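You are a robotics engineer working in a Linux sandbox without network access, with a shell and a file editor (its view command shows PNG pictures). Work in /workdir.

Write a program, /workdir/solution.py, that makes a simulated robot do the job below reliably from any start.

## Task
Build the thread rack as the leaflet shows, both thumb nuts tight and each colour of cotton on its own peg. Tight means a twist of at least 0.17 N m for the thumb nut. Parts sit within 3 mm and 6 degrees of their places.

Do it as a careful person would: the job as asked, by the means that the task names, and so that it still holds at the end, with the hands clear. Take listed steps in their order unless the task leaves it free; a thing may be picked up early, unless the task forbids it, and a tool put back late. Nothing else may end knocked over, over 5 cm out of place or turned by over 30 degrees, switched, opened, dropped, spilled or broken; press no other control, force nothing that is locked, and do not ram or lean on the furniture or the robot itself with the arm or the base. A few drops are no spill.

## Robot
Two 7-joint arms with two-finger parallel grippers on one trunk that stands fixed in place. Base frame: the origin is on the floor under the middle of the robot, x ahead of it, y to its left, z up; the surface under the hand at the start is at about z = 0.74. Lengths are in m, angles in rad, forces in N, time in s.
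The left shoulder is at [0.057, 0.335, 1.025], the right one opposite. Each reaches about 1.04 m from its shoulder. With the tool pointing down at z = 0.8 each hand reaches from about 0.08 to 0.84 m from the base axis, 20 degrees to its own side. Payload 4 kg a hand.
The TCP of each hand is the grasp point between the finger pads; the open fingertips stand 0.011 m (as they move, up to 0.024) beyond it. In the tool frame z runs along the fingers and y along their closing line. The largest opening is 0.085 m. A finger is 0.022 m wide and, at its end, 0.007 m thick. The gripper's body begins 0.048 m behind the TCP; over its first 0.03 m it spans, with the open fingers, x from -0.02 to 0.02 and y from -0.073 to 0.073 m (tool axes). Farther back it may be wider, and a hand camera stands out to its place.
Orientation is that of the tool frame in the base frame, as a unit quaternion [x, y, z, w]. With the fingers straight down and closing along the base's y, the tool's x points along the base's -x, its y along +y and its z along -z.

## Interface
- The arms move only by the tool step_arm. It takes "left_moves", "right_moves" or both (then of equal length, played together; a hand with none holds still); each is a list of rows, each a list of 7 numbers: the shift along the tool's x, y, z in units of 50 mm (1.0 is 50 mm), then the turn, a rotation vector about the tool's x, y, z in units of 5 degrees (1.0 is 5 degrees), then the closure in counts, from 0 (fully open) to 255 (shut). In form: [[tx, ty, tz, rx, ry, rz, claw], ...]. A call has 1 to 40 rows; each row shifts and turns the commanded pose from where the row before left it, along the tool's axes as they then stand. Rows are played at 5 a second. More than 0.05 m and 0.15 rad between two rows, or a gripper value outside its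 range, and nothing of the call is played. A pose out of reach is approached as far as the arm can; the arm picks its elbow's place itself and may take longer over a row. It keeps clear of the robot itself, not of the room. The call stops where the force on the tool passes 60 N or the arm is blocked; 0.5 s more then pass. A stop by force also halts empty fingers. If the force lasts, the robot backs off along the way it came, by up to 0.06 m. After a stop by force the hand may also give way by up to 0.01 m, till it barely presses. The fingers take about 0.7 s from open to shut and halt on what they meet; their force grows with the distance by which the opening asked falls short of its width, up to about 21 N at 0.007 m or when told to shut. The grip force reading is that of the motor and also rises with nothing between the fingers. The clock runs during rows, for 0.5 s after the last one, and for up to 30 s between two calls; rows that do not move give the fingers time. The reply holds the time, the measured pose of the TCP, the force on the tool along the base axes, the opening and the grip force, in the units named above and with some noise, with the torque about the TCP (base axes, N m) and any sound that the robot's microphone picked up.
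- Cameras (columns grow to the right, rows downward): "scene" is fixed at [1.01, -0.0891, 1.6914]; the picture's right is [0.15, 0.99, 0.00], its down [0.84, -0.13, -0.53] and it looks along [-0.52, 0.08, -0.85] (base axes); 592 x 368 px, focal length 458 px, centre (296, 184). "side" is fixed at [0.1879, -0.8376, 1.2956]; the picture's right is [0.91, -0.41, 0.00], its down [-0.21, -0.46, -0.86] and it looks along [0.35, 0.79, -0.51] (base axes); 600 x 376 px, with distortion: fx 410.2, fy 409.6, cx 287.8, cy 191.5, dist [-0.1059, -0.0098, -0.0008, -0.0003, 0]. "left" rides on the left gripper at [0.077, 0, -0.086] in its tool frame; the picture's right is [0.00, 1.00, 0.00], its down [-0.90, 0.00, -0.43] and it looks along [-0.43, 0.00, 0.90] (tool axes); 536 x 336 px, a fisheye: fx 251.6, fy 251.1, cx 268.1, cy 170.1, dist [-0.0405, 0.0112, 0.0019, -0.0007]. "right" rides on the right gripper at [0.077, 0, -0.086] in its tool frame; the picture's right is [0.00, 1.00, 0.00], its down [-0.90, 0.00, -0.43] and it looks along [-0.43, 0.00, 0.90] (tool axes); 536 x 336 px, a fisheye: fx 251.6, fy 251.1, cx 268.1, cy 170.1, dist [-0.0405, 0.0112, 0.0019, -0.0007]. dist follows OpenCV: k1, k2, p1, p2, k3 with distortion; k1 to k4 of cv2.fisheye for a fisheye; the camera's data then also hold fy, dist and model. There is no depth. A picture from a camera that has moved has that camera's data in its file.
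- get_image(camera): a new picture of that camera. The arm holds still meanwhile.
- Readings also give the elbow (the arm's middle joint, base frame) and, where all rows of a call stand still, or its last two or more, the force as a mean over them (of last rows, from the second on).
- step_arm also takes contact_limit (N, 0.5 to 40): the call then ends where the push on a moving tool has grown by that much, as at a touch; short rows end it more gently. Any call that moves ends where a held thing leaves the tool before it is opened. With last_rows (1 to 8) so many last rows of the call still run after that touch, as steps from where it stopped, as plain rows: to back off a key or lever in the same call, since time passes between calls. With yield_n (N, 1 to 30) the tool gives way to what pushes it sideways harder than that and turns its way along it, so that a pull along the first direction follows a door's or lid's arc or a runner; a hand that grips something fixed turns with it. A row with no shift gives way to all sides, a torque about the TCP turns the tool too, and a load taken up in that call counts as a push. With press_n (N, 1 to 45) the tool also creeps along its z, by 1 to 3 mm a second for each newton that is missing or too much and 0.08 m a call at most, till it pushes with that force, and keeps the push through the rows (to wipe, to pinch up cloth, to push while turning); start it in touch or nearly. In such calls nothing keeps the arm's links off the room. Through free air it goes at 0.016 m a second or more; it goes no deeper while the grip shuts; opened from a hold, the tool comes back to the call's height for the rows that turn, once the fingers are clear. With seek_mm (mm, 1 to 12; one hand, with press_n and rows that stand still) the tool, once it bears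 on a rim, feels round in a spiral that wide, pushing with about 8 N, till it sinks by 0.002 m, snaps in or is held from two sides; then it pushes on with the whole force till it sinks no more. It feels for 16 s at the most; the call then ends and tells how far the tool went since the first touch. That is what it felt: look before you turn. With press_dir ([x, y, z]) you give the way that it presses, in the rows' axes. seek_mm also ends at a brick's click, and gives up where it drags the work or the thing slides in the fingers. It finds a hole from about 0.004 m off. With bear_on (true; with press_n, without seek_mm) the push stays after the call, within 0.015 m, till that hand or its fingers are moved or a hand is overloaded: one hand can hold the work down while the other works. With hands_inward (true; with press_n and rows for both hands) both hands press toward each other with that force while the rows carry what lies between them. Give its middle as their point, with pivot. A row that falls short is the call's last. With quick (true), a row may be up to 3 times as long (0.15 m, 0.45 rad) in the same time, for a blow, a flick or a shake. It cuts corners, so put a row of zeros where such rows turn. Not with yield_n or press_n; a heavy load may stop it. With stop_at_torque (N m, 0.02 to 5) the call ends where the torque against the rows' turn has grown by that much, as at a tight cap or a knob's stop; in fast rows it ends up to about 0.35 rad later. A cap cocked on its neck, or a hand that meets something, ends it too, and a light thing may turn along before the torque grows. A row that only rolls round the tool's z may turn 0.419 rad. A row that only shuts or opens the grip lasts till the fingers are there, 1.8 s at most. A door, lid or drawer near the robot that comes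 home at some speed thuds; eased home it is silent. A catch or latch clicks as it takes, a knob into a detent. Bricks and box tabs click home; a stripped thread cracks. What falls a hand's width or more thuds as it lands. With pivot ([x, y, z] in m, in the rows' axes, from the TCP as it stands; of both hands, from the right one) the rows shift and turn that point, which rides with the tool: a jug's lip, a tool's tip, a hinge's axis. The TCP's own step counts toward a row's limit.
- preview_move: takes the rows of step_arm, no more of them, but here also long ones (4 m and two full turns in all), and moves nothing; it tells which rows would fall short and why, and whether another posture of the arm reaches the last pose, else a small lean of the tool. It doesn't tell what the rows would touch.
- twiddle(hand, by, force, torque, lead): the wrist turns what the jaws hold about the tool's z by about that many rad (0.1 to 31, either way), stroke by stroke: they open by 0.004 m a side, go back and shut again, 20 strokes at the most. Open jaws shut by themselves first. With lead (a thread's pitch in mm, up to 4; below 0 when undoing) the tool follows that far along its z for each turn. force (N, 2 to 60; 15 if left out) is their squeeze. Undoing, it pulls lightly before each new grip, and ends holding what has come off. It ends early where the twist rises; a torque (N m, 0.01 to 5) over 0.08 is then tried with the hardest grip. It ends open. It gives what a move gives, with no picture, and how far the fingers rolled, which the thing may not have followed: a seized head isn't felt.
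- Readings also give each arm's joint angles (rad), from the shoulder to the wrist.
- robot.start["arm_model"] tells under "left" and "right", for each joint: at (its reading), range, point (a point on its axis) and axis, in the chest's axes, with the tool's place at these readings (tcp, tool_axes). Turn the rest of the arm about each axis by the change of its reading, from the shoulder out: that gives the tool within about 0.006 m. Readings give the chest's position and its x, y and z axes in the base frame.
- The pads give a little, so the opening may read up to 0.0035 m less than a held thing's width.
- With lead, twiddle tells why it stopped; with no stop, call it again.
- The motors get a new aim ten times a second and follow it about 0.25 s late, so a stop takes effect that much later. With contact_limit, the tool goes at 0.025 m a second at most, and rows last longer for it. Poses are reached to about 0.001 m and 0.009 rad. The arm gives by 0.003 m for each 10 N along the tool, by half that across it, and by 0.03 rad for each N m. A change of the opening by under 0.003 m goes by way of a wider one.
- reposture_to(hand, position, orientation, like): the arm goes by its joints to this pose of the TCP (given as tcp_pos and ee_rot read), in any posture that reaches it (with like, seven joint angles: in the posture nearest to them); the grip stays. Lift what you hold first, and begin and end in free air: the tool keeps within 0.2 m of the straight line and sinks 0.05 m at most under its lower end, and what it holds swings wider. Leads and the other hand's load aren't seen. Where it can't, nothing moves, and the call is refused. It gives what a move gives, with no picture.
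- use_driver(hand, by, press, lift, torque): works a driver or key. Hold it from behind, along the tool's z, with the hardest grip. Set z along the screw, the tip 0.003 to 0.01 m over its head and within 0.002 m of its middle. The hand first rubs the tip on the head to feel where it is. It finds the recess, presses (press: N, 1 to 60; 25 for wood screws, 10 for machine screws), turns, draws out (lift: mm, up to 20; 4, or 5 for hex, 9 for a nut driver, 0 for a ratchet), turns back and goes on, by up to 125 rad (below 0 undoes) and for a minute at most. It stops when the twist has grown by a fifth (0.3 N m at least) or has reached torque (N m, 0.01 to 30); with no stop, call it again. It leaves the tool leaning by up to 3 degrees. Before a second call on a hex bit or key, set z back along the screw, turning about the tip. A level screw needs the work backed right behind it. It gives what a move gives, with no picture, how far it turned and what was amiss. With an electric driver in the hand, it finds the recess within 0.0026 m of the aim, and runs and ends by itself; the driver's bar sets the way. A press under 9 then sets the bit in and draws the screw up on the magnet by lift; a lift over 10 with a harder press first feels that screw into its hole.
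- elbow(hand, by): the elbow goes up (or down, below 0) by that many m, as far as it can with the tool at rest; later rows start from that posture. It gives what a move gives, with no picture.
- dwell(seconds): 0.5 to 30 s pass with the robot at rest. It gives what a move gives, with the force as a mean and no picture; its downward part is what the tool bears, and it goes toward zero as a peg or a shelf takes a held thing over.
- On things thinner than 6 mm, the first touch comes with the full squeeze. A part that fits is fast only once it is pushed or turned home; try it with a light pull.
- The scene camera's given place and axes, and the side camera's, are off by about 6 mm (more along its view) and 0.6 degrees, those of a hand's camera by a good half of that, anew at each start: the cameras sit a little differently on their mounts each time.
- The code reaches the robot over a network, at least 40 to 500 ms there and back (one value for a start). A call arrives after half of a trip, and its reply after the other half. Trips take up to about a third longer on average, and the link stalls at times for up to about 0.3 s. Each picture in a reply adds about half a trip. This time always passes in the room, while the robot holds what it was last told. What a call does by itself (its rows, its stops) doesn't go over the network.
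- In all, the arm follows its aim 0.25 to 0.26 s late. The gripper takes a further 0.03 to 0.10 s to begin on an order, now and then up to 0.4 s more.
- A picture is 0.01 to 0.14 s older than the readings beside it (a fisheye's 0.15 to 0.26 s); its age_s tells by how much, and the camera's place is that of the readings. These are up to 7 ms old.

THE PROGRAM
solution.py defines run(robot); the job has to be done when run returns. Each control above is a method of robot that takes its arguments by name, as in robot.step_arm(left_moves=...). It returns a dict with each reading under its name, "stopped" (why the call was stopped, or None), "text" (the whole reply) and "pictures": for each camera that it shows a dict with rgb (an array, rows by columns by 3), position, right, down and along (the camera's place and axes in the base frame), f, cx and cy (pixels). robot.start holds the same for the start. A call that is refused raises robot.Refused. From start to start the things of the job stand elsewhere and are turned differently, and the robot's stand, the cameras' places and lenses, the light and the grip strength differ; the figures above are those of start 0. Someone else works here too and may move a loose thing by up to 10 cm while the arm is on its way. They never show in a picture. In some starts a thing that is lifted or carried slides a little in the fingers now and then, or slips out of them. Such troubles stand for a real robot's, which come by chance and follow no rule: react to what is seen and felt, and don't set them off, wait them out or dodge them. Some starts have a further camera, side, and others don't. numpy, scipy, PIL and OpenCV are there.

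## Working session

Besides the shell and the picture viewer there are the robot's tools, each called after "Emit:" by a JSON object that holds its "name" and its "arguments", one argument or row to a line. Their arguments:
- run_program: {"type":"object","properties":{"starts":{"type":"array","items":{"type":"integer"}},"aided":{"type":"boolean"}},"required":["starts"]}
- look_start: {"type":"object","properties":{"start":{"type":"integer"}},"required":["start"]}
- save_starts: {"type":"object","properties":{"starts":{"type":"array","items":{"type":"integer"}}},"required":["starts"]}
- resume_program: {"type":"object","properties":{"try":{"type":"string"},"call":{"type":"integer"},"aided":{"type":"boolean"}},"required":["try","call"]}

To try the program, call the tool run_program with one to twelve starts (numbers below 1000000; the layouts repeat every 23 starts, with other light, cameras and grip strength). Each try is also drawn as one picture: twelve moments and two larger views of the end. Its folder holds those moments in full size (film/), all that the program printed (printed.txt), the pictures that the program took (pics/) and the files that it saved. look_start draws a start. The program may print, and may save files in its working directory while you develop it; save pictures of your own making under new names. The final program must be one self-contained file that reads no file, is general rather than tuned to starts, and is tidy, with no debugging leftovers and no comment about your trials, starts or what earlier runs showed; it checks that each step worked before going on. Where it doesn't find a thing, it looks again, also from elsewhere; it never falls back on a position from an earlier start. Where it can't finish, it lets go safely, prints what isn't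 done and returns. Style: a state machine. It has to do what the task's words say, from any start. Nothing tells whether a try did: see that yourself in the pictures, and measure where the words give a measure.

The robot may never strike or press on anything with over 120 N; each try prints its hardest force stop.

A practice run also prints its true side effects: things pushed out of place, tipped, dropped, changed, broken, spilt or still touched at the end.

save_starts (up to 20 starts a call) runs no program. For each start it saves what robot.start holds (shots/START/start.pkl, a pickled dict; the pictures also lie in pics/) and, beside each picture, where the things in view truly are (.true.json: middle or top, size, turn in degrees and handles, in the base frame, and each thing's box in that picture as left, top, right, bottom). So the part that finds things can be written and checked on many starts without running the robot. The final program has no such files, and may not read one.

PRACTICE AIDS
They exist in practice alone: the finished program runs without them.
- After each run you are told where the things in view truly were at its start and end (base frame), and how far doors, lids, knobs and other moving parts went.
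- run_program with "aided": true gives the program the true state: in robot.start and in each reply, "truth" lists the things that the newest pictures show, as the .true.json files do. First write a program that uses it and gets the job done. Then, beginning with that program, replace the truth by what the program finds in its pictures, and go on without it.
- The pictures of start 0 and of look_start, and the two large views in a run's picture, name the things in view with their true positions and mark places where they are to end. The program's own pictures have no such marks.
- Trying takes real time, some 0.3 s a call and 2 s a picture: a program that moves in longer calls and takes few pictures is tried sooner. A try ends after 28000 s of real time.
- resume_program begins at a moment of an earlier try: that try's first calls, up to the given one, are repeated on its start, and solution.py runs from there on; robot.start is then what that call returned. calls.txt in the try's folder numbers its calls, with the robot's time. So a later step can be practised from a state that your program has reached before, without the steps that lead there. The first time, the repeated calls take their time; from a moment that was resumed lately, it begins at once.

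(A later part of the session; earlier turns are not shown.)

Emit:
{"name": "run_program", "arguments": {
  "starts": [25,26,27,28,30,33,34,36,37,38,43,62]
}}

```text
start 25: the program ran to its end; ended at 1416 s after 702 calls; force stops 0; side effects: none; picture: runs/020_start25/film.png
truly, at the start (base frame, m): rack base middle [0.667, 0.07, 0.753], turned -46.0 degrees; red cotton reel middle [0.587, -0.091, 0.76], turned 55.0 degrees; orange cotton reel middle [0.247, 0.241, 0.76], turned 54.0 degrees; yellow cotton reel middle [0.31, 0.314, 0.76], turned -40.0 degrees; pink cotton reel middle [0.475, 0.052, 0.76], turned 150.0 degrees; green cotton reel middle [0.445, 0.134, 0.776], turned -72.0 degrees; teal cotton reel middle [0.379, 0.204, 0.776], turned 147.0 degrees; blue cotton reel middle [0.271, 0.164, 0.753], turned -56.0 degrees; purple cotton reel middle [0.566, 0.382, 0.76], turned -57.0 degrees; white cotton reel middle [0.452, -0.013, 0.76], turned -96.0 degrees; grey cotton reel middle [0.52, 0.431, 0.76], turned -158.0 degrees; brown cotton reel middle [0.482, 0.161, 0.776], turned 147.0 degrees; black cotton reel middle [0.523, -0.037, 0.76], turned -85.0 degrees; dark tie bar middle [0.491, 0.286, 0.761], turned -45.0 degrees; stepped side middle [0.918, -0.117, 0.836], turned -131.0 degrees; stepped side middle [0.956, -0.074, 0.836], turned -131.0 degrees
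truly, at the end (base frame, m): rack base middle [0.668, 0.07, 0.753], turned -46.0 degrees; red cotton reel middle [0.575, 0.072, 0.814], turned 68.0 degrees; orange cotton reel middle [0.605, 0.04, 0.814], turned -38.0 degrees; yellow cotton reel middle [0.635, 0.009, 0.814], turned -99.0 degrees; pink cotton reel middle [0.666, -0.023, 0.814], turned -137.0 degrees; green cotton reel middle [0.611, 0.108, 0.842], turned -64.0 degrees; teal cotton reel middle [0.642, 0.076, 0.842], turned -50.0 degrees; blue cotton reel middle [0.672, 0.045, 0.842], turned -115.0 degrees; purple cotton reel middle [0.703, 0.013, 0.842], turned -15.0 degrees; white cotton reel middle [0.65, 0.143, 0.87], turned -113.0 degrees; grey cotton reel middle [0.68, 0.112, 0.87], turned 123.0 degrees; brown cotton reel middle [0.711, 0.081, 0.87], turned 60.0 degrees; black cotton reel middle [0.741, 0.049, 0.87], turned -27.0 degrees; dark tie bar middle [0.723, 0.124, 0.917], turned -46.0 degrees; stepped side middle [0.598, 0.142, 0.842], turned -46.0 degrees; stepped side middle [0.737, -0.003, 0.842], turned -46.0 degrees
The rack is built and both thumb nuts are tight.

start 26: the program ran to its end; ended at 1383 s after 812 calls; force stops 0; side effects: none; picture: runs/020_start26/film.png
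truly, at the start (base frame, m): rack base middle [0.348, -0.452, 0.753], turned -171.0 degrees; red cotton reel middle [0.545, -0.442, 0.76], turned 93.0 degrees; orange cotton reel middle [0.229, -0.27, 0.76], turned 155.0 degrees; yellow cotton reel middle [0.53, -0.261, 0.776], turned 118.0 degrees; pink cotton reel middle [0.336, -0.124, 0.776], turned 21.0 degrees; green cotton reel middle [0.223, -0.121, 0.76], turned 144.0 degrees; teal cotton reel middle [0.579, -0.129, 0.76], turned 92.0 degrees; blue cotton reel middle [0.28, -0.134, 0.776], turned -178.0 degrees; purple cotton reel middle [0.404, -0.121, 0.776], turned -122.0 degrees; white cotton reel middle [0.576, -0.085, 0.76], turned 53.0 degrees; grey cotton reel middle [0.286, -0.301, 0.776], turned 159.0 degrees; brown cotton reel middle [0.357, -0.291, 0.776], turned -144.0 degrees; black cotton reel middle [0.211, -0.208, 0.76], turned -15.0 degrees; dark tie bar middle [0.45, -0.195, 0.761], turned -90.0 degrees; stepped side middle [0.44, -0.751, 0.836], turned -179.0 degrees; stepped side middle [0.497, -0.75, 0.836], turned -179.0 degrees
truly, at the end (base frame, m): rack base middle [0.348, -0.451, 0.753], turned -171.0 degrees; red cotton reel middle [0.402, -0.376, 0.814], turned 27.0 degrees; orange cotton reel middle [0.359, -0.383, 0.814], turned -152.0 degrees; yellow cotton reel middle [0.316, -0.39, 0.814], turned -83.0 degrees; pink cotton reel middle [0.272, -0.397, 0.814], turned 28.0 degrees; green cotton reel middle [0.41, -0.428, 0.842], turned 63.0 degrees; teal cotton reel middle [0.366, -0.435, 0.842], turned -9.0 degrees; blue cotton reel middle [0.324, -0.442, 0.842], turned 13.0 degrees; purple cotton reel middle [0.281, -0.449, 0.842], turned -173.0 degrees; white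 cotton reel middle [0.418, -0.48, 0.87], turned -58.0 degrees; grey cotton reel middle [0.375, -0.486, 0.87], turned -176.0 degrees; brown cotton reel middle [0.332, -0.493, 0.87], turned -135.0 degrees; black cotton reel middle [0.289, -0.499, 0.87], turned -28.0 degrees; dark tie bar middle [0.361, -0.528, 0.917], turned -171.0 degrees; stepped side middle [0.249, -0.467, 0.842], turned -171.0 degrees; stepped side middle [0.447, -0.436, 0.842], turned -171.0 degrees
left side: the side does not sit in its place
top rail: the rail could not be grasped
top rail: the rail could not be grasped
top rail: the rail could not be grasped
top rail: the rail could not be grasped
top rail: the rail could not be grasped
top rail: the rail could not be grasped
Not done, or not in place: middle rail

start 27: the program ran to its end; ended at 2253 s after 1160 calls; force stops 0; side effects: none; picture: runs/020_start27/film.png
truly, at the start (base frame, m): rack base middle [0.701, -0.048, 0.753], turned -48.0 degrees; red cotton reel middle [0.648, 0.281, 0.76], turned -158.0 degrees; orange cotton reel middle [0.554, 0.245, 0.776], turned 119.0 degrees; yellow cotton reel middle [0.552, -0.119, 0.76], turned 56.0 degrees; pink cotton reel middle [0.728, 0.127, 0.76], turned -21.0 degrees; green cotton reel middle [0.612, -0.162, 0.76], turned 151.0 degrees; teal cotton reel middle [0.306, 0.073, 0.76], turned -106.0 degrees; blue cotton reel middle [0.441, 0.071, 0.776], turned 78.0 degrees; purple cotton reel middle [0.374, 0.231, 0.76], turned 73.0 degrees; white cotton reel middle [0.433, 0.003, 0.776], turned -90.0 degrees; grey cotton reel middle [0.383, 0.12, 0.776], turned 14.0 degrees; brown cotton reel middle [0.576, 0.329, 0.76], turned 160.0 degrees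; black cotton reel middle [0.502, -0.085, 0.76], turned 0.0 degrees; dark tie bar middle [0.527, 0.18, 0.761], turned -45.0 degrees; stepped side middle [0.948, -0.203, 0.836], turned -132.0 degrees; stepped side middle [0.986, -0.16, 0.836], turned -132.0 degrees
truly, at the end (base frame, m): rack base middle [0.701, -0.048, 0.753], turned -48.0 degrees; red cotton reel middle [0.608, -0.042, 0.814], turned -88.0 degrees; orange cotton reel middle [0.637, -0.076, 0.814], turned 48.0 degrees; yellow cotton reel middle [0.666, -0.108, 0.814], turned 82.0 degrees; pink cotton reel middle [0.696, -0.141, 0.814], turned 34.0 degrees; green cotton reel middle [0.647, -0.007, 0.842], turned 116.0 degrees; teal cotton reel middle [0.676, -0.04, 0.842], turned -107.0 degrees; blue cotton reel middle [0.705, -0.073, 0.842], turned 117.0 degrees; purple cotton reel middle [0.735, -0.105, 0.842], turned -22.0 degrees; white cotton reel middle [0.685, 0.026, 0.87], turned -20.0 degrees; grey cotton reel middle [0.714, -0.008, 0.87], turned -66.0 degrees; brown cotton reel middle [0.743, -0.04, 0.87], turned 154.0 degrees; black cotton reel middle [0.772, -0.073, 0.87], turned 84.0 degrees; dark tie bar middle [0.758, 0.003, 0.917], turned -48.0 degrees; stepped side middle [0.634, 0.026, 0.842], turned -48.0 degrees; stepped side middle [0.768, -0.123, 0.842], turned -48.0 degrees
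right side: the side is not where it was
left thumb nut: the left hand was stopped on its way: stopped in row 15 (left hand): the held thing left the tool; the commanded pose is now the measured one
right thumb nut: no way was found to carry the right thumb nut
right thumb nut: no way was found to carry the right thumb nut
right thumb nut: no way was found to carry the right thumb nut
right thumb nut: no way was found to carry the right thumb nut
right thumb nut: no way was found to carry the right thumb nut
right thumb nut: no way was found to carry the right thumb nut
right thumb nut: no way was found to carry the right thumb nut
right thumb nut: no way was found to carry the right thumb nut
right thumb nut: no way was found to carry the right thumb nut
Not done, or not in place: right thumb nut

start 28: the program ran to its end; ended at 1562 s after 724 calls; force stops 0; side effects: none; picture: runs/020_start28/film.png
truly, at the start (base frame, m): rack base middle [0.691, 0.089, 0.753], turned -44.0 degrees; red cotton reel middle [0.45, 0.245, 0.776], turned -132.0 degrees; orange cotton reel middle [0.433, 0.322, 0.776], turned -117.0 degrees; yellow cotton reel middle [0.532, 0.392, 0.776], turned 44.0 degrees; pink cotton reel middle [0.35, 0.23, 0.776], turned -27.0 degrees; green cotton reel middle [0.681, 0.266, 0.753], turned -125.0 degrees; teal cotton reel middle [0.593, 0.409, 0.76], turned 12.0 degrees; blue cotton reel middle [0.599, 0.349, 0.776], turned 48.0 degrees; purple cotton reel middle [0.295, 0.291, 0.76], turned 80.0 degrees; white cotton reel middle [0.559, 0.29, 0.776], turned 53.0 degrees; grey cotton reel middle [0.379, 0.146, 0.76], turned -122.0 degrees; brown cotton reel middle [0.598, 0.246, 0.776], turned -114.0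 degrees; black cotton reel middle [0.563, 0.189, 0.776], turned -74.0 degrees; dark tie bar middle [0.4, 0.404, 0.745], turned 45.0 degrees; stepped side middle [0.937, -0.045, 0.836], turned -126.0 degrees; stepped side middle [0.97, 0.001, 0.836], turned -126.0 degrees
truly, at the end (base frame, m): rack base middle [0.691, 0.089, 0.753], turned -44.0 degrees; red cotton reel middle [0.599, 0.088, 0.814], turned 168.0 degrees; orange cotton reel middle [0.631, 0.057, 0.814], turned -166.0 degrees; yellow cotton reel middle [0.663, 0.026, 0.814], turned 8.0 degrees; pink cotton reel middle [0.693, -0.004, 0.814], turned -100.0 degrees; green cotton reel middle [0.635, 0.125, 0.842], turned 162.0 degrees; teal cotton reel middle [0.667, 0.094, 0.842], turned 10.0 degrees; blue cotton reel middle [0.697, 0.064, 0.842], turned 165.0 degrees; purple cotton reel middle [0.729, 0.033, 0.842], turned -12.0 degrees; white cotton reel middle [0.671, 0.162, 0.87], turned -8.0 degrees; grey cotton reel middle [0.703, 0.131, 0.87], turned -35.0 degrees; brown cotton reel middle [0.734, 0.102, 0.87], turned -78.0 degrees; black cotton reel middle [0.765, 0.071, 0.87], turned -31.0 degrees; dark tie bar middle [0.745, 0.144, 0.917], turned 136.0 degrees; stepped side middle [0.619, 0.159, 0.842], turned -44.0 degrees; stepped side middle [0.763, 0.019, 0.842], turned -44.0 degrees
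The rack is built and both thumb nuts are tight.

start 30: the program ran to its end; ended at 1089 s after 633 calls; force stops 0; side effects: none; picture: runs/020_start30/film.png
truly, at the start (base frame, m): rack base middle [0.423, -0.472, 0.753], turned -84.0 degrees; red cotton reel middle [0.603, -0.173, 0.76], turned -89.0 degrees; orange cotton reel middle [0.249, -0.194, 0.776], turned 11.0 degrees; yellow cotton reel middle [0.283, -0.153, 0.776], turned 178.0 degrees; pink cotton reel middle [0.569, -0.258, 0.76], turned -104.0 degrees; green cotton reel middle [0.268, -0.252, 0.776], turned -79.0 degrees; teal cotton reel middle [0.348, -0.224, 0.776], turned 151.0 degrees; blue cotton reel middle [0.229, -0.148, 0.76], turned 144.0 degrees; purple cotton reel middle [0.26, -0.053, 0.76], turned 143.0 degrees; white cotton reel middle [0.526, -0.083, 0.776], turned 97.0 degrees; grey cotton reel middle [0.347, -0.302, 0.776], turned 65.0 degrees; brown cotton reel middle [0.521, -0.247, 0.776], turned -72.0 degrees; black cotton reel middle [0.214, -0.259, 0.76], turned 80.0 degrees; dark tie bar middle [0.45, -0.195, 0.761], turned -90.0 degrees; stepped side middle [0.469, -0.784, 0.836], turned 171.0 degrees; stepped side middle [0.525, -0.793, 0.836], turned 171.0 degrees
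truly, at the end (base frame, m): rack base middle [0.423, -0.472, 0.753], turned -84.0 degrees; red cotton reel middle [0.351, -0.414, 0.814], turned -140.0 degrees; orange cotton reel middle [0.356, -0.458, 0.814], turned -166.0 degrees; yellow cotton reel middle [0.36, -0.502, 0.814], turned -25.0 degrees; pink cotton reel middle [0.366, -0.546, 0.814], turned -101.0 degrees; green cotton reel middle [0.403, -0.408, 0.842], turned -103.0 degrees; teal cotton reel middle [0.408, -0.453, 0.842], turned 145.0 degrees; blue cotton reel middle [0.413, -0.495, 0.842], turned 121.0 degrees; purple cotton reel middle [0.418, -0.54, 0.842], turned 60.0 degrees; white cotton reel middle [0.455, -0.403, 0.87], turned 136.0 degrees; grey cotton reel middle [0.46, -0.448, 0.87], turned -18.0 degrees; brown cotton reel middle [0.465, -0.491, 0.87], turned -155.0 degrees; black cotton reel middle [0.469, -0.534, 0.87], turned 162.0 degrees; dark tie bar middle [0.501, -0.464, 0.917], turned 96.0 degrees; stepped side middle [0.413, -0.373, 0.842], turned -84.0 degrees; stepped side middle [0.434, -0.572, 0.842], turned -84.0 degrees
The rack is built and both thumb nuts are tight.

start 33: the program ran to its end; ended at 1195 s after 677 calls; force stops 0; side effects: none; picture: runs/020_start33/film.png
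truly, at the start (base frame, m): rack base middle [0.515, -0.359, 0.753], turned -86.0 degrees; red cotton reel middle [0.688, -0.036, 0.76], turned -103.0 degrees; orange cotton reel middle [0.674, -0.104, 0.76], turned -11.0 degrees; yellow cotton reel middle [0.352, -0.255, 0.76], turned 48.0 degrees; pink cotton reel middle [0.355, -0.403, 0.76], turned 83.0 degrees; green cotton reel middle [0.626, -0.174, 0.776], turned -85.0 degrees; teal cotton reel middle [0.451, -0.001, 0.776], turned 14.0 degrees; blue cotton reel middle [0.366, -0.026, 0.776], turned 122.0 degrees; purple cotton reel middle [0.417, -0.074, 0.776], turned -170.0 degrees; white cotton reel middle [0.475, 0.049, 0.76], turned 63.0 degrees; grey cotton reel middle [0.315, -0.009, 0.76], turned 121.0 degrees; brown cotton reel middle [0.31, -0.105, 0.76], turned -99.0 degrees; black cotton reel middle [0.419, 0.054, 0.76], turned -59.0 degrees; dark tie bar middle [0.55, -0.095, 0.761], turned -90.0 degrees; stepped side middle [0.556, -0.647, 0.836], turned 173.0 degrees; stepped side middle [0.612, -0.654, 0.836], turned 173.0 degrees
truly, at the end (base frame, m): rack base middle [0.515, -0.359, 0.753], turned -86.0 degrees; red cotton reel middle [0.445, -0.297, 0.814], turned -129.0 degrees; orange cotton reel middle [0.449, -0.342, 0.814], turned -2.0 degrees; yellow cotton reel middle [0.451, -0.385, 0.814], turned -6.0 degrees; pink cotton reel middle [0.454, -0.429, 0.814], turned -17.0 degrees; green cotton reel middle [0.496, -0.295, 0.842], turned -95.0 degrees; teal cotton reel middle [0.499, -0.339, 0.842], turned -10.0 degrees; blue cotton reel middle [0.502, -0.383, 0.842], turned 48.0 degrees; purple cotton reel middle [0.505, -0.425, 0.842], turned 165.0 degrees; white cotton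 reel middle [0.548, -0.292, 0.87], turned 37.0 degrees; grey cotton reel middle [0.551, -0.336, 0.87], turned 66.0 degrees; brown cotton reel middle [0.554, -0.38, 0.87], turned -180.0 degrees; black cotton reel middle [0.557, -0.424, 0.87], turned 143.0 degrees; dark tie bar middle [0.593, -0.354, 0.917], turned 94.0 degrees; stepped side middle [0.508, -0.259, 0.842], turned -86.0 degrees; stepped side middle [0.522, -0.459, 0.842], turned -86.0 degrees
Not done, or not in place: right side, bottom rail

start 34: the program ran to its end; ended at 436 s after 231 calls; force stops 0; side effects: none; picture: runs/020_start34/film.png
truly, at the start (base frame, m): rack base middle [0.605, -0.052, 0.753], turned 49.0 degrees; red cotton reel middle [0.738, 0.138, 0.76], turned -23.0 degrees; orange cotton reel middle [0.518, 0.083, 0.776], turned -2.0 degrees; yellow cotton reel middle [0.697, 0.102, 0.76], turned -149.0 degrees; pink cotton reel middle [0.432, -0.03, 0.76], turned 38.0 degrees; green cotton reel middle [0.39, 0.179, 0.776], turned 64.0 degrees; teal cotton reel middle [0.605, 0.163, 0.776], turned -121.0 degrees; blue cotton reel middle [0.259, 0.188, 0.76], turned -26.0 degrees; purple cotton reel middle [0.34, 0.21, 0.776], turned 53.0 degrees; white cotton reel middle [0.602, 0.281, 0.76], turned 149.0 degrees; grey cotton reel middle [0.541, 0.367, 0.76], turned -155.0 degrees; brown cotton reel middle [0.499, 0.14, 0.776], turned -95.0 degrees; black cotton reel middle [0.453, 0.099, 0.776], turned -146.0 degrees; dark tie bar middle [0.491, 0.216, 0.761], turned -45.0 degrees; stepped side middle [0.911, -0.178, 0.836], turned -144.0 degrees; stepped side middle [0.957, -0.145, 0.836], turned -144.0 degrees
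truly, at the end (base frame, m): rack base middle [0.605, -0.052, 0.753], turned 49.0 degrees; red cotton reel middle [0.738, 0.138, 0.76], turned -23.0 degrees; orange cotton reel middle [0.518, 0.083, 0.776], turned -2.0 degrees; yellow cotton reel middle [0.697, 0.102, 0.76], turned -149.0 degrees; pink cotton reel middle [0.432, -0.03, 0.76], turned 38.0 degrees; green cotton reel middle [0.39, 0.179, 0.776], turned 64.0 degrees; teal cotton reel middle [0.605, 0.163, 0.776], turned -121.0 degrees; blue cotton reel middle [0.259, 0.188, 0.76], turned -26.0 degrees; purple cotton reel middle [0.34, 0.21, 0.776], turned 53.0 degrees; white cotton reel middle [0.602, 0.281, 0.76], turned 149.0 degrees; grey cotton reel middle [0.541, 0.367, 0.76], turned -155.0 degrees; brown cotton reel middle [0.499, 0.14, 0.776], turned -95.0 degrees; black cotton reel middle [0.453, 0.099, 0.776], turned -146.0 degrees; dark tie bar middle [0.491, 0.216, 0.761], turned -45.0 degrees; stepped side middle [0.54, -0.128, 0.842], turned 49.0 degrees; stepped side middle [0.671, 0.023, 0.842], turned 49.0 degrees
bottom rail: reposture_to was refused: it found no way there; nothing moved
bottom rail: reposture_to was refused: it found no way there; nothing moved
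bottom rail: reposture_to was refused: it found no way there; nothing moved
bottom rail: reposture_to was refused: it found no way there; nothing moved
bottom rail: reposture_to was refused: it found no way there; nothing moved
bottom rail: reposture_to was refused: it found no way there; nothing moved
bottom rail: reposture_to was refused: it found no way there; nothing moved
bottom rail: reposture_to was refused: it found no way there; nothing moved
bottom rail: reposture_to was refused: it found no way there; nothing moved
Not done, or not in place: bottom rail, middle rail, top rail, white reel, grey reel, brown reel, black reel, green reel, teal reel, blue reel, purple reel, red reel, orange reel, yellow reel, pink reel, tie bar, left thumb nut, right thumb nut

start 36: the program ran to its end; ended at 1348 s after 746 calls; force stops 0; side effects: none; picture: runs/020_start36/film.png
truly, at the start (base frame, m): rack base middle [0.658, -0.01, 0.753], turned -39.0 degrees; red cotton reel middle [0.231, 0.155, 0.76], turned 165.0 degrees; orange cotton reel middle [0.338, 0.034, 0.76], turned -55.0 degrees; yellow cotton reel middle [0.46, -0.049, 0.76], turned 49.0 degrees; pink cotton reel middle [0.739, 0.136, 0.76], turned 68.0 degrees; green cotton reel middle [0.553, 0.344, 0.753], turned -45.0 degrees; teal cotton reel middle [0.299, 0.071, 0.76], turned -94.0 degrees; blue cotton reel middle [0.325, 0.249, 0.76], turned -140.0 degrees; purple cotton reel middle [0.542, -0.174, 0.76], turned 61.0 degrees; white cotton reel middle [0.496, -0.091, 0.76], turned 155.0 degrees; grey cotton reel middle [0.653, 0.221, 0.76], turned -115.0 degrees; brown cotton reel middle [0.322, 0.13, 0.776], turned 149.0 degrees; black cotton reel middle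 [0.369, 0.107, 0.776], turned -135.0 degrees; dark tie bar middle [0.491, 0.216, 0.761], turned -45.0 degrees; stepped side middle [0.91, -0.181, 0.836], turned -138.0 degrees; stepped side middle [0.953, -0.143, 0.836], turned -138.0 degrees
truly, at the end (base frame, m): rack base middle [0.658, -0.01, 0.753], turned -39.0 degrees; red cotton reel middle [0.566, -0.019, 0.814], turned 66.0 degrees; orange cotton reel middle [0.6, -0.047, 0.814], turned -63.0 degrees; yellow cotton reel middle [0.634, -0.075, 0.814], turned 70.0 degrees; pink cotton reel middle [0.667, -0.103, 0.814], turned 115.0 degrees; green cotton reel middle [0.599, 0.02, 0.842], turned -97.0 degrees; teal cotton reel middle [0.633, -0.007, 0.842], turned 86.0 degrees; blue cotton reel middle [0.666, -0.035, 0.842], turned 135.0 degrees; purple cotton reel middle [0.699, -0.063, 0.842], turned 21.0 degrees; white cotton reel middle [0.631, 0.059, 0.87], turned -94.0 degrees; grey cotton reel middle [0.665, 0.031, 0.87], turned 161.0 degrees; brown cotton reel middle [0.699, 0.004, 0.87], turned 66.0 degrees; black cotton reel middle [0.733, -0.024, 0.87], turned 156.0 degrees; dark tie bar middle [0.707, 0.05, 0.917], turned -39.0 degrees; stepped side middle [0.58, 0.053, 0.842], turned -39.0 degrees; stepped side middle [0.735, -0.074, 0.842], turned -39.0 degrees
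right side: the side is not where it was
left thumb nut: the thumb nut did not come up
The rack is built and both thumb nuts are tight.

start 37: the program ran to its end; ended at 1830 s after 966 calls; force stops 0; side effects: none; picture: runs/020_start37/film.png
truly, at the start (base frame, m): rack base middle [0.653, 0.133, 0.753], turned -43.0 degrees; red cotton reel middle [0.738, 0.24, 0.76], turned 116.0 degrees; orange cotton reel middle [0.314, 0.195, 0.76], turned 21.0 degrees; yellow cotton reel middle [0.568, 0.448, 0.76], turned 92.0 degrees; pink cotton reel middle [0.689, 0.316, 0.76], turned -162.0 degrees; green cotton reel middle [0.648, 0.356, 0.76], turned -40.0 degrees; teal cotton reel middle [0.513, 0.501, 0.76], turned 10.0 degrees; blue cotton reel middle [0.421, 0.268, 0.776], turned -81.0 degrees; purple cotton reel middle [0.586, -0.015, 0.76], turned -28.0 degrees; white cotton reel middle [0.321, 0.392, 0.76], turned 30.0 degrees; grey cotton reel middle [0.466, 0.317, 0.776], turned -25.0 degrees; brown cotton reel middle [0.276, 0.349, 0.76], turned -12.0 degrees; black cotton reel middle [0.462, 0.479, 0.776], turned 177.0 degrees; dark tie bar middle [0.491, 0.357, 0.761], turned -45.0 degrees; stepped side middle [0.94, -0.032, 0.836], turned -132.0 degrees; stepped side middle [0.978, 0.01, 0.836], turned -132.0 degrees
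truly, at the end (base frame, m): rack base middle [0.652, 0.137, 0.753], turned -42.0 degrees; red cotton reel middle [0.581, 0.147, 0.822], turned -125.0 degrees; orange cotton reel middle [0.608, 0.114, 0.82], turned -123.0 degrees; yellow cotton reel middle [0.636, 0.08, 0.818], turned 83.0 degrees; pink cotton reel middle [0.663, 0.045, 0.816], turned -67.0 degrees; green cotton reel middle [0.616, 0.185, 0.85], turned -18.0 degrees; teal cotton reel middle [0.644, 0.152, 0.848], turned 3.0 degrees; blue cotton reel middle [0.671, 0.117, 0.846], turned 34.0 degrees; purple cotton reel middle [0.699, 0.083, 0.844], turned -22.0 degrees; white cotton reel middle [0.652, 0.224, 0.878], turned 146.0 degrees; grey cotton reel middle [0.68, 0.19, 0.876], turned -157.0 degrees; brown cotton reel middle [0.708, 0.155, 0.874], turned 145.0 degrees; black cotton reel middle [0.735, 0.121, 0.872], turned 33.0 degrees; dark tie bar middle [0.721, 0.202, 0.922], turned -51.0 degrees; stepped side middle [0.604, 0.223, 0.853], turned -41.0 degrees; stepped side middle [0.729, 0.068, 0.843], turned -42.0 degrees
base: the base and the kit's boards were not all found
left thumb nut: the left thumb nut did not go into its place
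left thumb nut: the thumb nut did not come up
left thumb nut: the left thumb nut is not on its stud
left thumb nut: no way was found to carry the left thumb nut
left thumb nut: no way was found to carry the left thumb nut
left thumb nut: no way was found to carry the left thumb nut
left thumb nut: no way was found to carry the left thumb nut
left thumb nut: no way was found to carry the left thumb nut
left thumb nut: no way was found to carry the left thumb nut
Not done, or not in place: left thumb nut, right thumb nut

start 38: the program ran to its end; ended at 1457 s after 686 calls; force stops 0; side effects: none; picture: runs/020_start38/film.png
truly, at the start (base frame, m): rack base middle [0.654, 0.05, 0.753], turned -46.0 degrees; red cotton reel middle [0.762, 0.149, 0.76], turned 120.0 degrees; orange cotton reel middle [0.269, 0.27, 0.76], turned -160.0 degrees; yellow cotton reel middle [0.278, 0.163, 0.76], turned -68.0 degrees; pink cotton reel middle [0.373, 0.38, 0.76], turned 98.0 degrees; green cotton reel middle [0.46, 0.016, 0.76], turned 20.0 degrees; teal cotton reel middle [0.303, 0.301, 0.76], turned 118.0 degrees; blue cotton reel middle [0.352, 0.215, 0.776], turned -106.0 degrees; purple cotton reel middle [0.495, 0.175, 0.776], turned -144.0 degrees; white cotton reel middle [0.549, 0.422, 0.76], turned 16.0 degrees; grey cotton reel middle [0.368, 0.089, 0.76], turned -58.0 degrees; brown cotton reel middle [0.421, 0.044, 0.76], turned -110.0 degrees; black cotton reel middle [0.472, 0.392, 0.776], turned -45.0 degrees; dark tie bar middle [0.491, 0.286, 0.761], turned -45.0 degrees; stepped side middle [0.91, -0.124, 0.836], turned -137.0 degrees; stepped side middle [0.952, -0.086, 0.836], turned -137.0 degrees
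truly, at the end (base frame, m): rack base middle [0.653, 0.05, 0.753], turned -46.0 degrees; red cotton reel middle [0.561, 0.051, 0.814], turned -178.0 degrees; orange cotton reel middle [0.591, 0.02, 0.814], turned 111.0 degrees; yellow cotton reel middle [0.622, -0.012, 0.814], turned -54.0 degrees; pink cotton reel middle [0.652, -0.043, 0.814], turned 39.0 degrees; green cotton reel middle [0.598, 0.087, 0.842], turned 94.0 degrees; teal cotton reel middle [0.628, 0.056, 0.842], turned 28.0 degrees; blue cotton reel middle [0.658, 0.024, 0.842], turned 76.0 degrees; purple cotton reel middle [0.689, -0.008, 0.842], turned -114.0 degrees; white cotton reel middle [0.635, 0.122, 0.87], turned -59.0 degrees; grey cotton reel middle [0.666, 0.091, 0.87], turned -167.0 degrees; brown cotton reel middle [0.696, 0.061, 0.87], turned -34.0 degrees; black cotton reel middle [0.727, 0.03, 0.87], turned -152.0 degrees; dark tie bar middle [0.709, 0.103, 0.917], turned -46.0 degrees; stepped side middle [0.723, -0.022, 0.842], turned -46.0 degrees; stepped side middle [0.584, 0.121, 0.842], turned -46.0 degrees
black reel: the black reel is not where it was
The rack is built and both thumb nuts are tight.

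start 43: the program ran to its end; ended at 1237 s after 655 calls; force stops 0; side effects: none; picture: runs/020_start43/film.png
truly, at the start (base frame, m): rack base middle [0.664, 0.13, 0.753], turned -44.0 degrees; red cotton reel middle [0.587, 0.33, 0.776], turned -67.0 degrees; orange cotton reel middle [0.354, 0.419, 0.76], turned 148.0 degrees; yellow cotton reel middle [0.238, 0.298, 0.76], turned -14.0 degrees; pink cotton reel middle [0.785, 0.202, 0.76], turned 0.0 degrees; green cotton reel middle [0.501, 0.432, 0.776], turned -33.0 degrees; teal cotton reel middle [0.606, 0.425, 0.753], turned 139.0 degrees; blue cotton reel middle [0.573, 0.46, 0.76], turned -145.0 degrees; purple cotton reel middle [0.706, 0.305, 0.76], turned 176.0 degrees; white cotton reel middle [0.476, 0.193, 0.776], turned 143.0 degrees; grey cotton reel middle [0.274, 0.253, 0.76], turned 88.0 degrees; brown cotton reel middle [0.526, 0.013, 0.76], turned -126.0 degrees; black cotton reel middle [0.442, 0.146, 0.776], turned 113.0 degrees; dark tie bar middle [0.491, 0.357, 0.761], turned -45.0 degrees; stepped side middle [0.931, -0.067, 0.836], turned -139.0 degrees; stepped side middle [0.974, -0.029, 0.836], turned -139.0 degrees
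truly, at the end (base frame, m): rack base middle [0.664, 0.13, 0.753], turned -44.0 degrees; red cotton reel middle [0.572, 0.13, 0.814], turned -32.0 degrees; orange cotton reel middle [0.603, 0.099, 0.814], turned 58.0 degrees; yellow cotton reel middle [0.635, 0.069, 0.814], turned -113.0 degrees; pink cotton reel middle [0.666, 0.038, 0.814], turned 91.0 degrees; green cotton reel middle [0.608, 0.167, 0.842], turned -1.0 degrees; teal cotton reel middle [0.64, 0.136, 0.842], turned -40.0 degrees; blue cotton reel middle [0.67, 0.106, 0.842], turned 21.0 degrees; purple cotton reel middle [0.702, 0.075, 0.842], turned -62.0 degrees; white cotton reel middle [0.644, 0.204, 0.87], turned 158.0 degrees; grey cotton reel middle [0.676, 0.174, 0.87], turned -165.0 degrees; brown cotton reel middle [0.706, 0.143, 0.87], turned -65.0 degrees; black cotton reel middle [0.738, 0.113, 0.87], turned 160.0 degrees; dark tie bar middle [0.719, 0.187, 0.917], turned -44.0 degrees; stepped side middle [0.736, 0.061, 0.842], turned -44.0 degrees; stepped side middle [0.592, 0.2, 0.842], turned -44.0 degrees
The rack is built and both thumb nuts are tight.

start 62: the program ran to its end; ended at 1235 s after 601 calls; force stops 0; side effects: none; picture: runs/020_start62/film.png
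truly, at the start (base frame, m): rack base middle [0.708, 0.117, 0.753], turned -41.0 degrees; red cotton reel middle [0.368, 0.355, 0.76], turned 80.0 degrees; orange cotton reel middle [0.444, 0.093, 0.76], turned 154.0 degrees; yellow cotton reel middle [0.545, 0.03, 0.76], turned -52.0 degrees; pink cotton reel middle [0.529, 0.291, 0.776], turned 121.0 degrees; green cotton reel middle [0.524, 0.177, 0.776], turned -166.0 degrees; teal cotton reel middle [0.398, 0.204, 0.776], turned 138.0 degrees; blue cotton reel middle [0.339, 0.188, 0.76], turned -60.0 degrees; purple cotton reel middle [0.559, -0.023, 0.76], turned 149.0 degrees; white cotton reel middle [0.412, 0.411, 0.76], turned -179.0 degrees; grey cotton reel middle [0.298, 0.298, 0.76], turned -19.0 degrees; brown cotton reel middle [0.499, 0.058, 0.76], turned -141.0 degrees; black cotton reel middle [0.402, 0.291, 0.776], turned 32.0 degrees; dark tie bar middle [0.57, 0.447, 0.758], turned 9.0 degrees; stepped side middle [0.973, -0.081, 0.836], turned -141.0 degrees; stepped side middle [1.018, -0.045, 0.836], turned -141.0 degrees
truly, at the end (base frame, m): rack base middle [0.708, 0.117, 0.753], turned -41.0 degrees; red cotton reel middle [0.368, 0.355, 0.76], turned 80.0 degrees; orange cotton reel middle [0.444, 0.093, 0.76], turned 154.0 degrees; yellow cotton reel middle [0.545, 0.03, 0.76], turned -52.0 degrees; pink cotton reel middle [0.529, 0.291, 0.776], turned 121.0 degrees; green cotton reel middle [0.524, 0.177, 0.776], turned -166.0 degrees; teal cotton reel middle [0.398, 0.204, 0.776], turned 138.0 degrees; blue cotton reel middle [0.339, 0.188, 0.76], turned -60.0 degrees; purple cotton reel middle [0.554, -0.022, 0.76], turned 144.0 degrees; white cotton reel middle [0.412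, 0.411, 0.76], turned -179.0 degrees; grey cotton reel middle [0.298, 0.298, 0.76], turned -19.0 degrees; brown cotton reel middle [0.499, 0.058, 0.76], turned -141.0 degrees; black cotton reel middle [0.402, 0.291, 0.776], turned 32.0 degrees; dark tie bar middle [0.57, 0.447, 0.758], turned 9.0 degrees; stepped side middle [0.725, 0.04, 0.045], turned 2.0 degrees; stepped side middle [0.634, 0.183, 0.842], turned -41.0 degrees
left side: the side is not where it was
left side: the side is not where it was
right side: no right side is in sight
right side: reposture_to was refused: it found no way there; nothing moved
right side: reposture_to was refused: it found no way there; nothing moved
right side: reposture_to was refused: it found no way there; nothing moved
right side: reposture_to was refused: it found no way there; nothing moved
right side: the side could not be grasped
right side: no right side is in sight
right side: the side is not where it was
right side: no right side is in sight
Not done, or not in place: right side, bottom rail, middle rail, top rail, white reel, grey reel, brown reel, black reel, green reel, teal reel, blue reel, purple reel, red reel, orange reel, yellow reel, pink reel, tie bar, left thumb nut, right thumb nut
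```

```bash
cd /workdir; cat dev/tr.py dev/sm.py dev/cl.py; for s in 25 26 27 28 30 33 36 38 43; do echo == $s; grep -E "TWIST|high" runs/020_start$s/notes.txt | cut -c1-150 | head -40; done
```

```text
# tr.py RUN [pattern] [before] [after] : notes round each trouble
import sys,re,glob
run=sys.argv[1]; pat=sys.argv[2] if len(sys.argv)>2 else 'TROUBLE'; b=int(sys.argv[3]) if len(sys.argv)>3 else 5; a=int(sys.argv[4]) if len(sys.argv)>4 else 0; mx=int(sys.argv[5]) if len(sys.argv)>5 else 3
for d in sorted(glob.glob('/workdir/runs/%s*'%run)):
    L=[l for l in open(d+'/notes.txt').read().split('\n')]; n=0
    for i,l in enumerate(L):
        if re.search(pat,l) and n<mx:
            n+=1; print('---',d.split('/')[-1])
            for x in L[max(i-b,0):i+a+1]: print(re.sub(r'\[ ','[',re.sub(r'  +',' ',x))[:200])
import sys,glob,re,collections
for d in sorted(glob.glob('/workdir/runs/%s*'%sys.argv[1])):
    L=open(d+'/notes.txt').read().split('\n'); P=collections.OrderedDict(); 
    for l in L:
        m=re.search(r'== (\w+) (.*) cpu',l)
        if m:
            e=P.setdefault(m[2],dict(t=float(l.split()[0]),p=0,s=0,h=0)); e['s']+=m[1]=='stop_over'
        if 'PECK' in l: e['p']+=1
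        if 'HOME' in l: e['h']+=1
    print(d.split('/')[-1],' '.join('%s@%d:%d%s%s'%(k.replace(' reel','').replace(' thumb','').replace(' ','_'),e['t'],e['p'],'s'*e['s'],'h'*(e['h']-1)) for k,e in P.items()), [l for l in L if 'cpu' in l][-1].split()[-1]+'cpu')
# cl.py RUN a b : calls a..b of a log, briefly
import sys,pickle,glob,numpy as np
def calls(run,a,b):
    with open(glob.glob('/workdir/runs/%s/log.pkl'%run)[0],'rb') as f:
        for i in range(b+1):
            try: x=pickle.load(f)
            except EOFError: return
            if i>=a: yield i,x
if __name__=='__main__':
  for i,(n,kw,r,dt) in calls(sys.argv[1],int(sys.argv[2]),int(sys.argv[3])):
    if n=='get_image': print(i,'pic',kw['camera']); continue
    h=kw.get('hand') or ('left' if 'left_moves' in kw else 'right'); rows=kw.get(h+'_moves',[])
    if 'refused' in r: print(i,n,r); continue
    print(i,n,h,len(rows),{k:v for k,v in kw.items() if 'moves' not in k and k not in('hand','like','position','orientation')},'t',r['time_s'],np.round(r[h+'_tcp_pos'],4).tolist(),'F',r[h+'_force'],'o',r[h+'_opening'],'q',np.round(r[h+'_joint angles'],2).tolist(),(r['stopped'] or '')[:110], '|'+' / '.join(l for l in r['text'].split('\n') if not l.startswith(('left_','right_','chest','time','left joints','right joints')))[:250] if '-t' in sys.argv else '')
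== 25
1099.9 c576 p203 TWIST 0.06 5.57 24.30 [-0.4  0.5 -0.4] 28.9
1101.3 c577 p203 TWIST 0.24 11.10 24.30 [-1.3 -0.6 -0.6] 28.8
1102.7 c578 p203 TWIST 0.25 16.58 24.30 [ 0.1  0.6 -1.3] 28.5
1104.1 c579 p203 TWIST 0.15 22.52 25.00 [-2.4  1.3 -0.2] 28.9
1105.5 c580 p203 TWIST 0.16 28.77 25.00 [ 0.4 -0.6 -1.2] 29.0
1106.8 c581 p203 TWIST 0.04 34.85 25.00 [-0.6 -0.9 -1.7] 29.1
1109.0 c582 p203 TWIST -0.07 40.20 24.40 [-0.3  0.1  2.2] 28.5
1110.3 c583 p203 TWIST 0.26 45.66 24.40 [ 1.  -0.5  3. ] 28.7
1111.7 c584 p203 TWIST 0.24 51.41 24.80 [0.3 0.7 2.6] 29.0
1113.1 c585 p203 TWIST 0.12 57.29 24.80 [0.5 0.1 2.1] 28.8
1114.5 c586 p203 TWIST 0.09 62.93 24.80 [-1.7 -0.9  0.4] 28.8
1115.9 c587 p203 TWIST 0.05 68.98 24.60 [-2.9  1.2  0.1] 28.6
1381.2 c683 p213 TWIST 0.17 5.36 24.80 [0.4 3.4 1.2] 28.7
1382.6 c684 p213 TWIST 0.08 11.01 24.80 [-0.8  2.1 -0.3] 29.0
1384.0 c685 p213 TWIST 0.03 17.21 24.70 [0.7 0.5 1.7] 29.2
1385.4 c686 p213 TWIST 0.21 22.33 24.10 [-1.5  2.8  2.6] 28.7
1386.8 c687 p213 TWIST 0.30 28.17 24.60 [-1.2  1.5  2.5] 28.6
1406.6 c701 p219   high left thumb nut 0.63 0.28 125
1406.6 c701 p219   high right thumb nut 0.61 0.28 176
== 26
1206.9 c738 p269 TWIST 0.21 4.77 24.20 [ 0.4  2.6 -0.2] 32.9
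1208.1 c739 p269 TWIST 0.37 10.77 24.20 [ 0.8  0.2 -1. ] 33.0
1348.3 c791 p277 TWIST 0.27 5.08 25.00 [-0.8  2.1  3.4] 33.0
1349.6 c792 p277 TWIST 0.13 11.21 25.00 [ 0.  -0.7  0.3] 32.9
1350.9 c793 p277 TWIST 0.06 17.17 25.00 [-2.7  1.5  0.2] 32.6
1352.1 c794 p277 TWIST 0.01 23.02 24.20 [-0.1  3.4 -0.2] 32.8
1353.3 c795 p277 TWIST 0.30 28.30 24.20 [-0.4  0.6  0.5] 32.8
1376.1 c811 p283   high left thumb nut 0.58 0.24 184
1376.1 c811 p283   high right thumb nut 0.57 0.22 126
== 27
1426.7 c657 p231 TWIST 0.12 5.47 24.30 [0.  0.1 0.2] 44.5
1428.2 c658 p231 TWIST 0.19 11.17 24.30 [1.2 0.3 0.4] 45.0
1429.7 c659 p231 TWIST 0.30 16.64 23.80 [2.9 2.3 0.2] 45.0
== 28
1189.9 c585 p202 TWIST 0.20 5.02 24.50 [-0.9  1.4 -0.1] 19.8
1191.3 c586 p202 TWIST 0.10 11.28 24.80 [ 0.4  0.1 -0.9] 19.8
1192.7 c587 p202 TWIST 0.12 17.10 24.80 [ 0.7  0.6 -0.7] 20.0
1194.1 c588 p202 TWIST 0.07 22.87 24.80 [-0.2  1.6  1.8] 19.7
1195.6 c589 p202 TWIST -0.03 28.63 24.40 [0.2 0.4 0.3] 19.5
1197.0 c590 p202 TWIST 0.18 34.30 24.40 [ 0.6 -0.8  0.2] 19.8
1198.4 c591 p202 TWIST 0.13 39.90 24.80 [1.7 0.7 0.2] 19.8
1200.6 c592 p202 TWIST 0.08 45.77 24.80 [-1.2 -1.3  0.9] 19.7
1202.8 c593 p202 TWIST 0.10 51.53 24.80 [ 1.1  2.2 -0.4] 19.7
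1205.0 c594 p202 TWIST -0.02 57.57 24.40 [ 0.2 -1.4  0.8] 19.7
1206.5 c595 p202 TWIST 0.22 62.86 23.80 [ 0.8  0.4 -0.1] 20.0
1207.9 c596 p202 TWIST 0.17 68.65 25.20 [-1.5  1.3  1.8] 20.1
1511.1 c698 p213 TWIST 0.24 5.02 24.40 [ 2.8 -1.   0.3] 19.5
1513.3 c699 p213 TWIST 0.09 11.14 24.90 [-1.9  3.5  1.7] 19.9
1514.7 c700 p213 TWIST 0.15 16.96 24.90 [0.2 3.3 0.9] 19.4
1516.2 c701 p213 TWIST 0.15 23.05 24.90 [-0.1  2.3 -0.1] 19.6
1517.6 c702 p213 TWIST 0.07 28.57 24.40 [-0.5  2.9 -0.3] 19.3
1519.0 c703 p213 TWIST 0.15 34.20 24.10 [-0.4  1.7 -0.6] 20.2
1520.5 c704 p213 TWIST 0.22 39.78 24.40 [ 1.4  3.1 -0.4] 19.4
1521.9 c705 p213 TWIST 0.19 45.46 24.80 [ 1.8  2.3 -0.9] 18.9
1523.3 c706 p213 TWIST 0.18 51.79 24.80 [1.7 3.  0.5] 20.4
1524.8 c707 p213 TWIST 0.08 57.19 24.80 [ 1.3  2.4 -0.9] 19.7
1526.2 c708 p213 TWIST 0.08 63.01 23.90 [-1.9  1.1 -0.7] 20.2
1528.4 c709 p213 TWIST 0.10 68.88 24.30 [ 0.8 -2.  -0.5] 20.0
1552.4 c723 p219   high left thumb nut 0.56 0.26 173
1552.4 c723 p219   high right thumb nut 0.56 0.19 189
== 30
 924.1 c565 p201 TWIST 0.01 5.36 24.60 [-1.1 -0.2 -0.2] 29.6
 925.3 c566 p201 TWIST 0.21 11.14 23.80 [-2.6 -0.2  0.8] 30.0
 926.5 c567 p201 TWIST 0.31 16.87 24.70 [-1.  -0.1  0.6] 30.2
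1060.1 c614 p208 TWIST 0.10 5.45 24.90 [-0.6 -0.6  0.7] 29.6
1061.3 c615 p208 TWIST 0.05 11.22 24.40 [0.4 0.7 0. ] 30.7
1062.5 c616 p208 TWIST 0.17 17.05 23.90 [ 1.4 -0.6 -1.1] 29.6
1063.6 c617 p208 TWIST 0.26 22.49 24.40 [0.1 0.1 0.3] 29.6
1064.8 c618 p208 TWIST 0.35 28.51 24.40 [ 2.6 -0.8  0. ] 29.5
1083.2 c632 p214   high left thumb nut 0.54 0.31 245
1083.2 c632 p214   high right thumb nut 0.59 0.29 168
== 33
1011.7 c606 p216 TWIST 0.17 5.19 24.40 [-0.1  0.2 -0.2] 40.4
1012.9 c607 p216 TWIST 0.20 10.98 23.80 [-0.2  0.2 -0.4] 41.0
1014.2 c608 p216 TWIST 0.32 16.88 24.60 [ 0.2  0.2 -0.8] 40.4
1166.2 c660 p224 TWIST 0.13 5.02 24.50 [-1.4 -0.3  0.1] 40.2
1168.1 c661 p224 TWIST 0.15 10.96 24.00 [-0.1  0.1 -1.9] 40.4
1169.4 c662 p224 TWIST 0.30 16.44 24.40 [-0.1  1.  -2.9] 41.1
1188.8 c676 p230   high left thumb nut 0.61 0.24 228
1188.8 c676 p230   high right thumb nut 0.53 0.23 149
== 36
1053.7 c626 p221 TWIST 0.02 5.54 24.30 [ 0.3 -0.2 -1.1] 23.5
1055.7 c627 p221 TWIST 0.12 10.90 23.90 [-0.2  0.1  0.1] 24.1
1056.9 c628 p221 TWIST 0.33 16.65 24.30 [-1.9 -1.1 -0.9] 24.4
1305.5 c719 p228 TWIST 0.26 5.03 24.00 [ 0.   3.  -0.5] 23.8
1306.7 c720 p228 TWIST 0.07 11.06 24.00 [1.9 3.  0.1] 23.7
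1307.9 c721 p228 TWIST 0.10 16.80 24.00 [0.2 3.6 0.2] 23.3
1309.1 c722 p228 TWIST 0.26 22.41 24.30 [-0.9  3.1 -0.7] 23.2
1310.3 c723 p228 TWIST 0.05 28.56 24.30 [-0.2  3.5  0.2] 23.5
1311.5 c724 p228 TWIST 0.24 34.01 24.80 [-2.2  1.3 -0.6] 23.8
1312.7 c725 p228 TWIST 0.27 40.10 24.80 [-2.1  3.1 -1.5] 24.0
1313.9 c726 p228 TWIST 0.16 46.00 24.80 [-3.7  0.6 -0.9] 23.5
1315.1 c727 p228 TWIST 0.13 51.68 24.60 [-1.6  0.9  1.1] 23.3
1316.3 c728 p228 TWIST 0.26 56.99 24.20 [-1.4  0.9 -0.4] 24.0
1318.3 c729 p228 TWIST 0.22 62.83 24.10 [-0.6 -0.1 -3.1] 23.5
1319.5 c730 p228 TWIST 0.22 68.64 24.70 [-1.4 -0.2 -1.9] 24.1
1339.4 c745 p234   high left thumb nut 0.58 0.30 144
1339.4 c745 p234   high right thumb nut 0.59 0.22 175
== 38
1179.7 c592 p212 TWIST 0.09 5.11 24.50 [ 0.1 -1.2  0. ] 33.5
1181.1 c593 p212 TWIST 0.26 10.80 23.90 [-1.  -1.   0.3] 32.7
1182.5 c594 p212 TWIST 0.28 16.53 24.40 [-0.6 -0.7  0. ] 32.5
1424.4 c669 p220 TWIST 0.05 5.51 24.30 [ 4.1 -1.1  1. ] 32.9
1425.8 c670 p220 TWIST 0.19 10.75 24.30 [ 3.2 -0.6  2.2] 32.8
1427.2 c671 p220 TWIST 0.30 16.71 24.10 [ 3.2 -0.5  2.3] 33.2
1447.5 c685 p226   high left thumb nut 0.62 0.26 124
1447.5 c685 p226   high right thumb nut 0.60 0.35 176
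== 43
 983.9 c563 p201 TWIST 0.30 4.80 24.50 [ 0.1 -0.4 -0.2] 30.6
1204.5 c636 p208 TWIST 0.16 4.98 24.80 [ 1.8 -1.3  1.9] 30.8
1205.7 c637 p208 TWIST 0.15 10.95 24.80 [ 4.6 -1.2  0.9] 30.4
1206.9 c638 p208 TWIST 0.09 17.17 24.80 [0.4 0.8 1.9] 30.8
1208.1 c639 p208 TWIST 0.21 22.64 24.10 [-3.   0.2  0.5] 30.6
1209.3 c640 p208 TWIST 0.35 28.07 24.10 [-0.2  0.   0.4] 30.9
1227.8 c654 p214   high left thumb nut 0.52 0.27 214
1227.8 c654 p214   high right thumb nut 0.61 0.33 173
```

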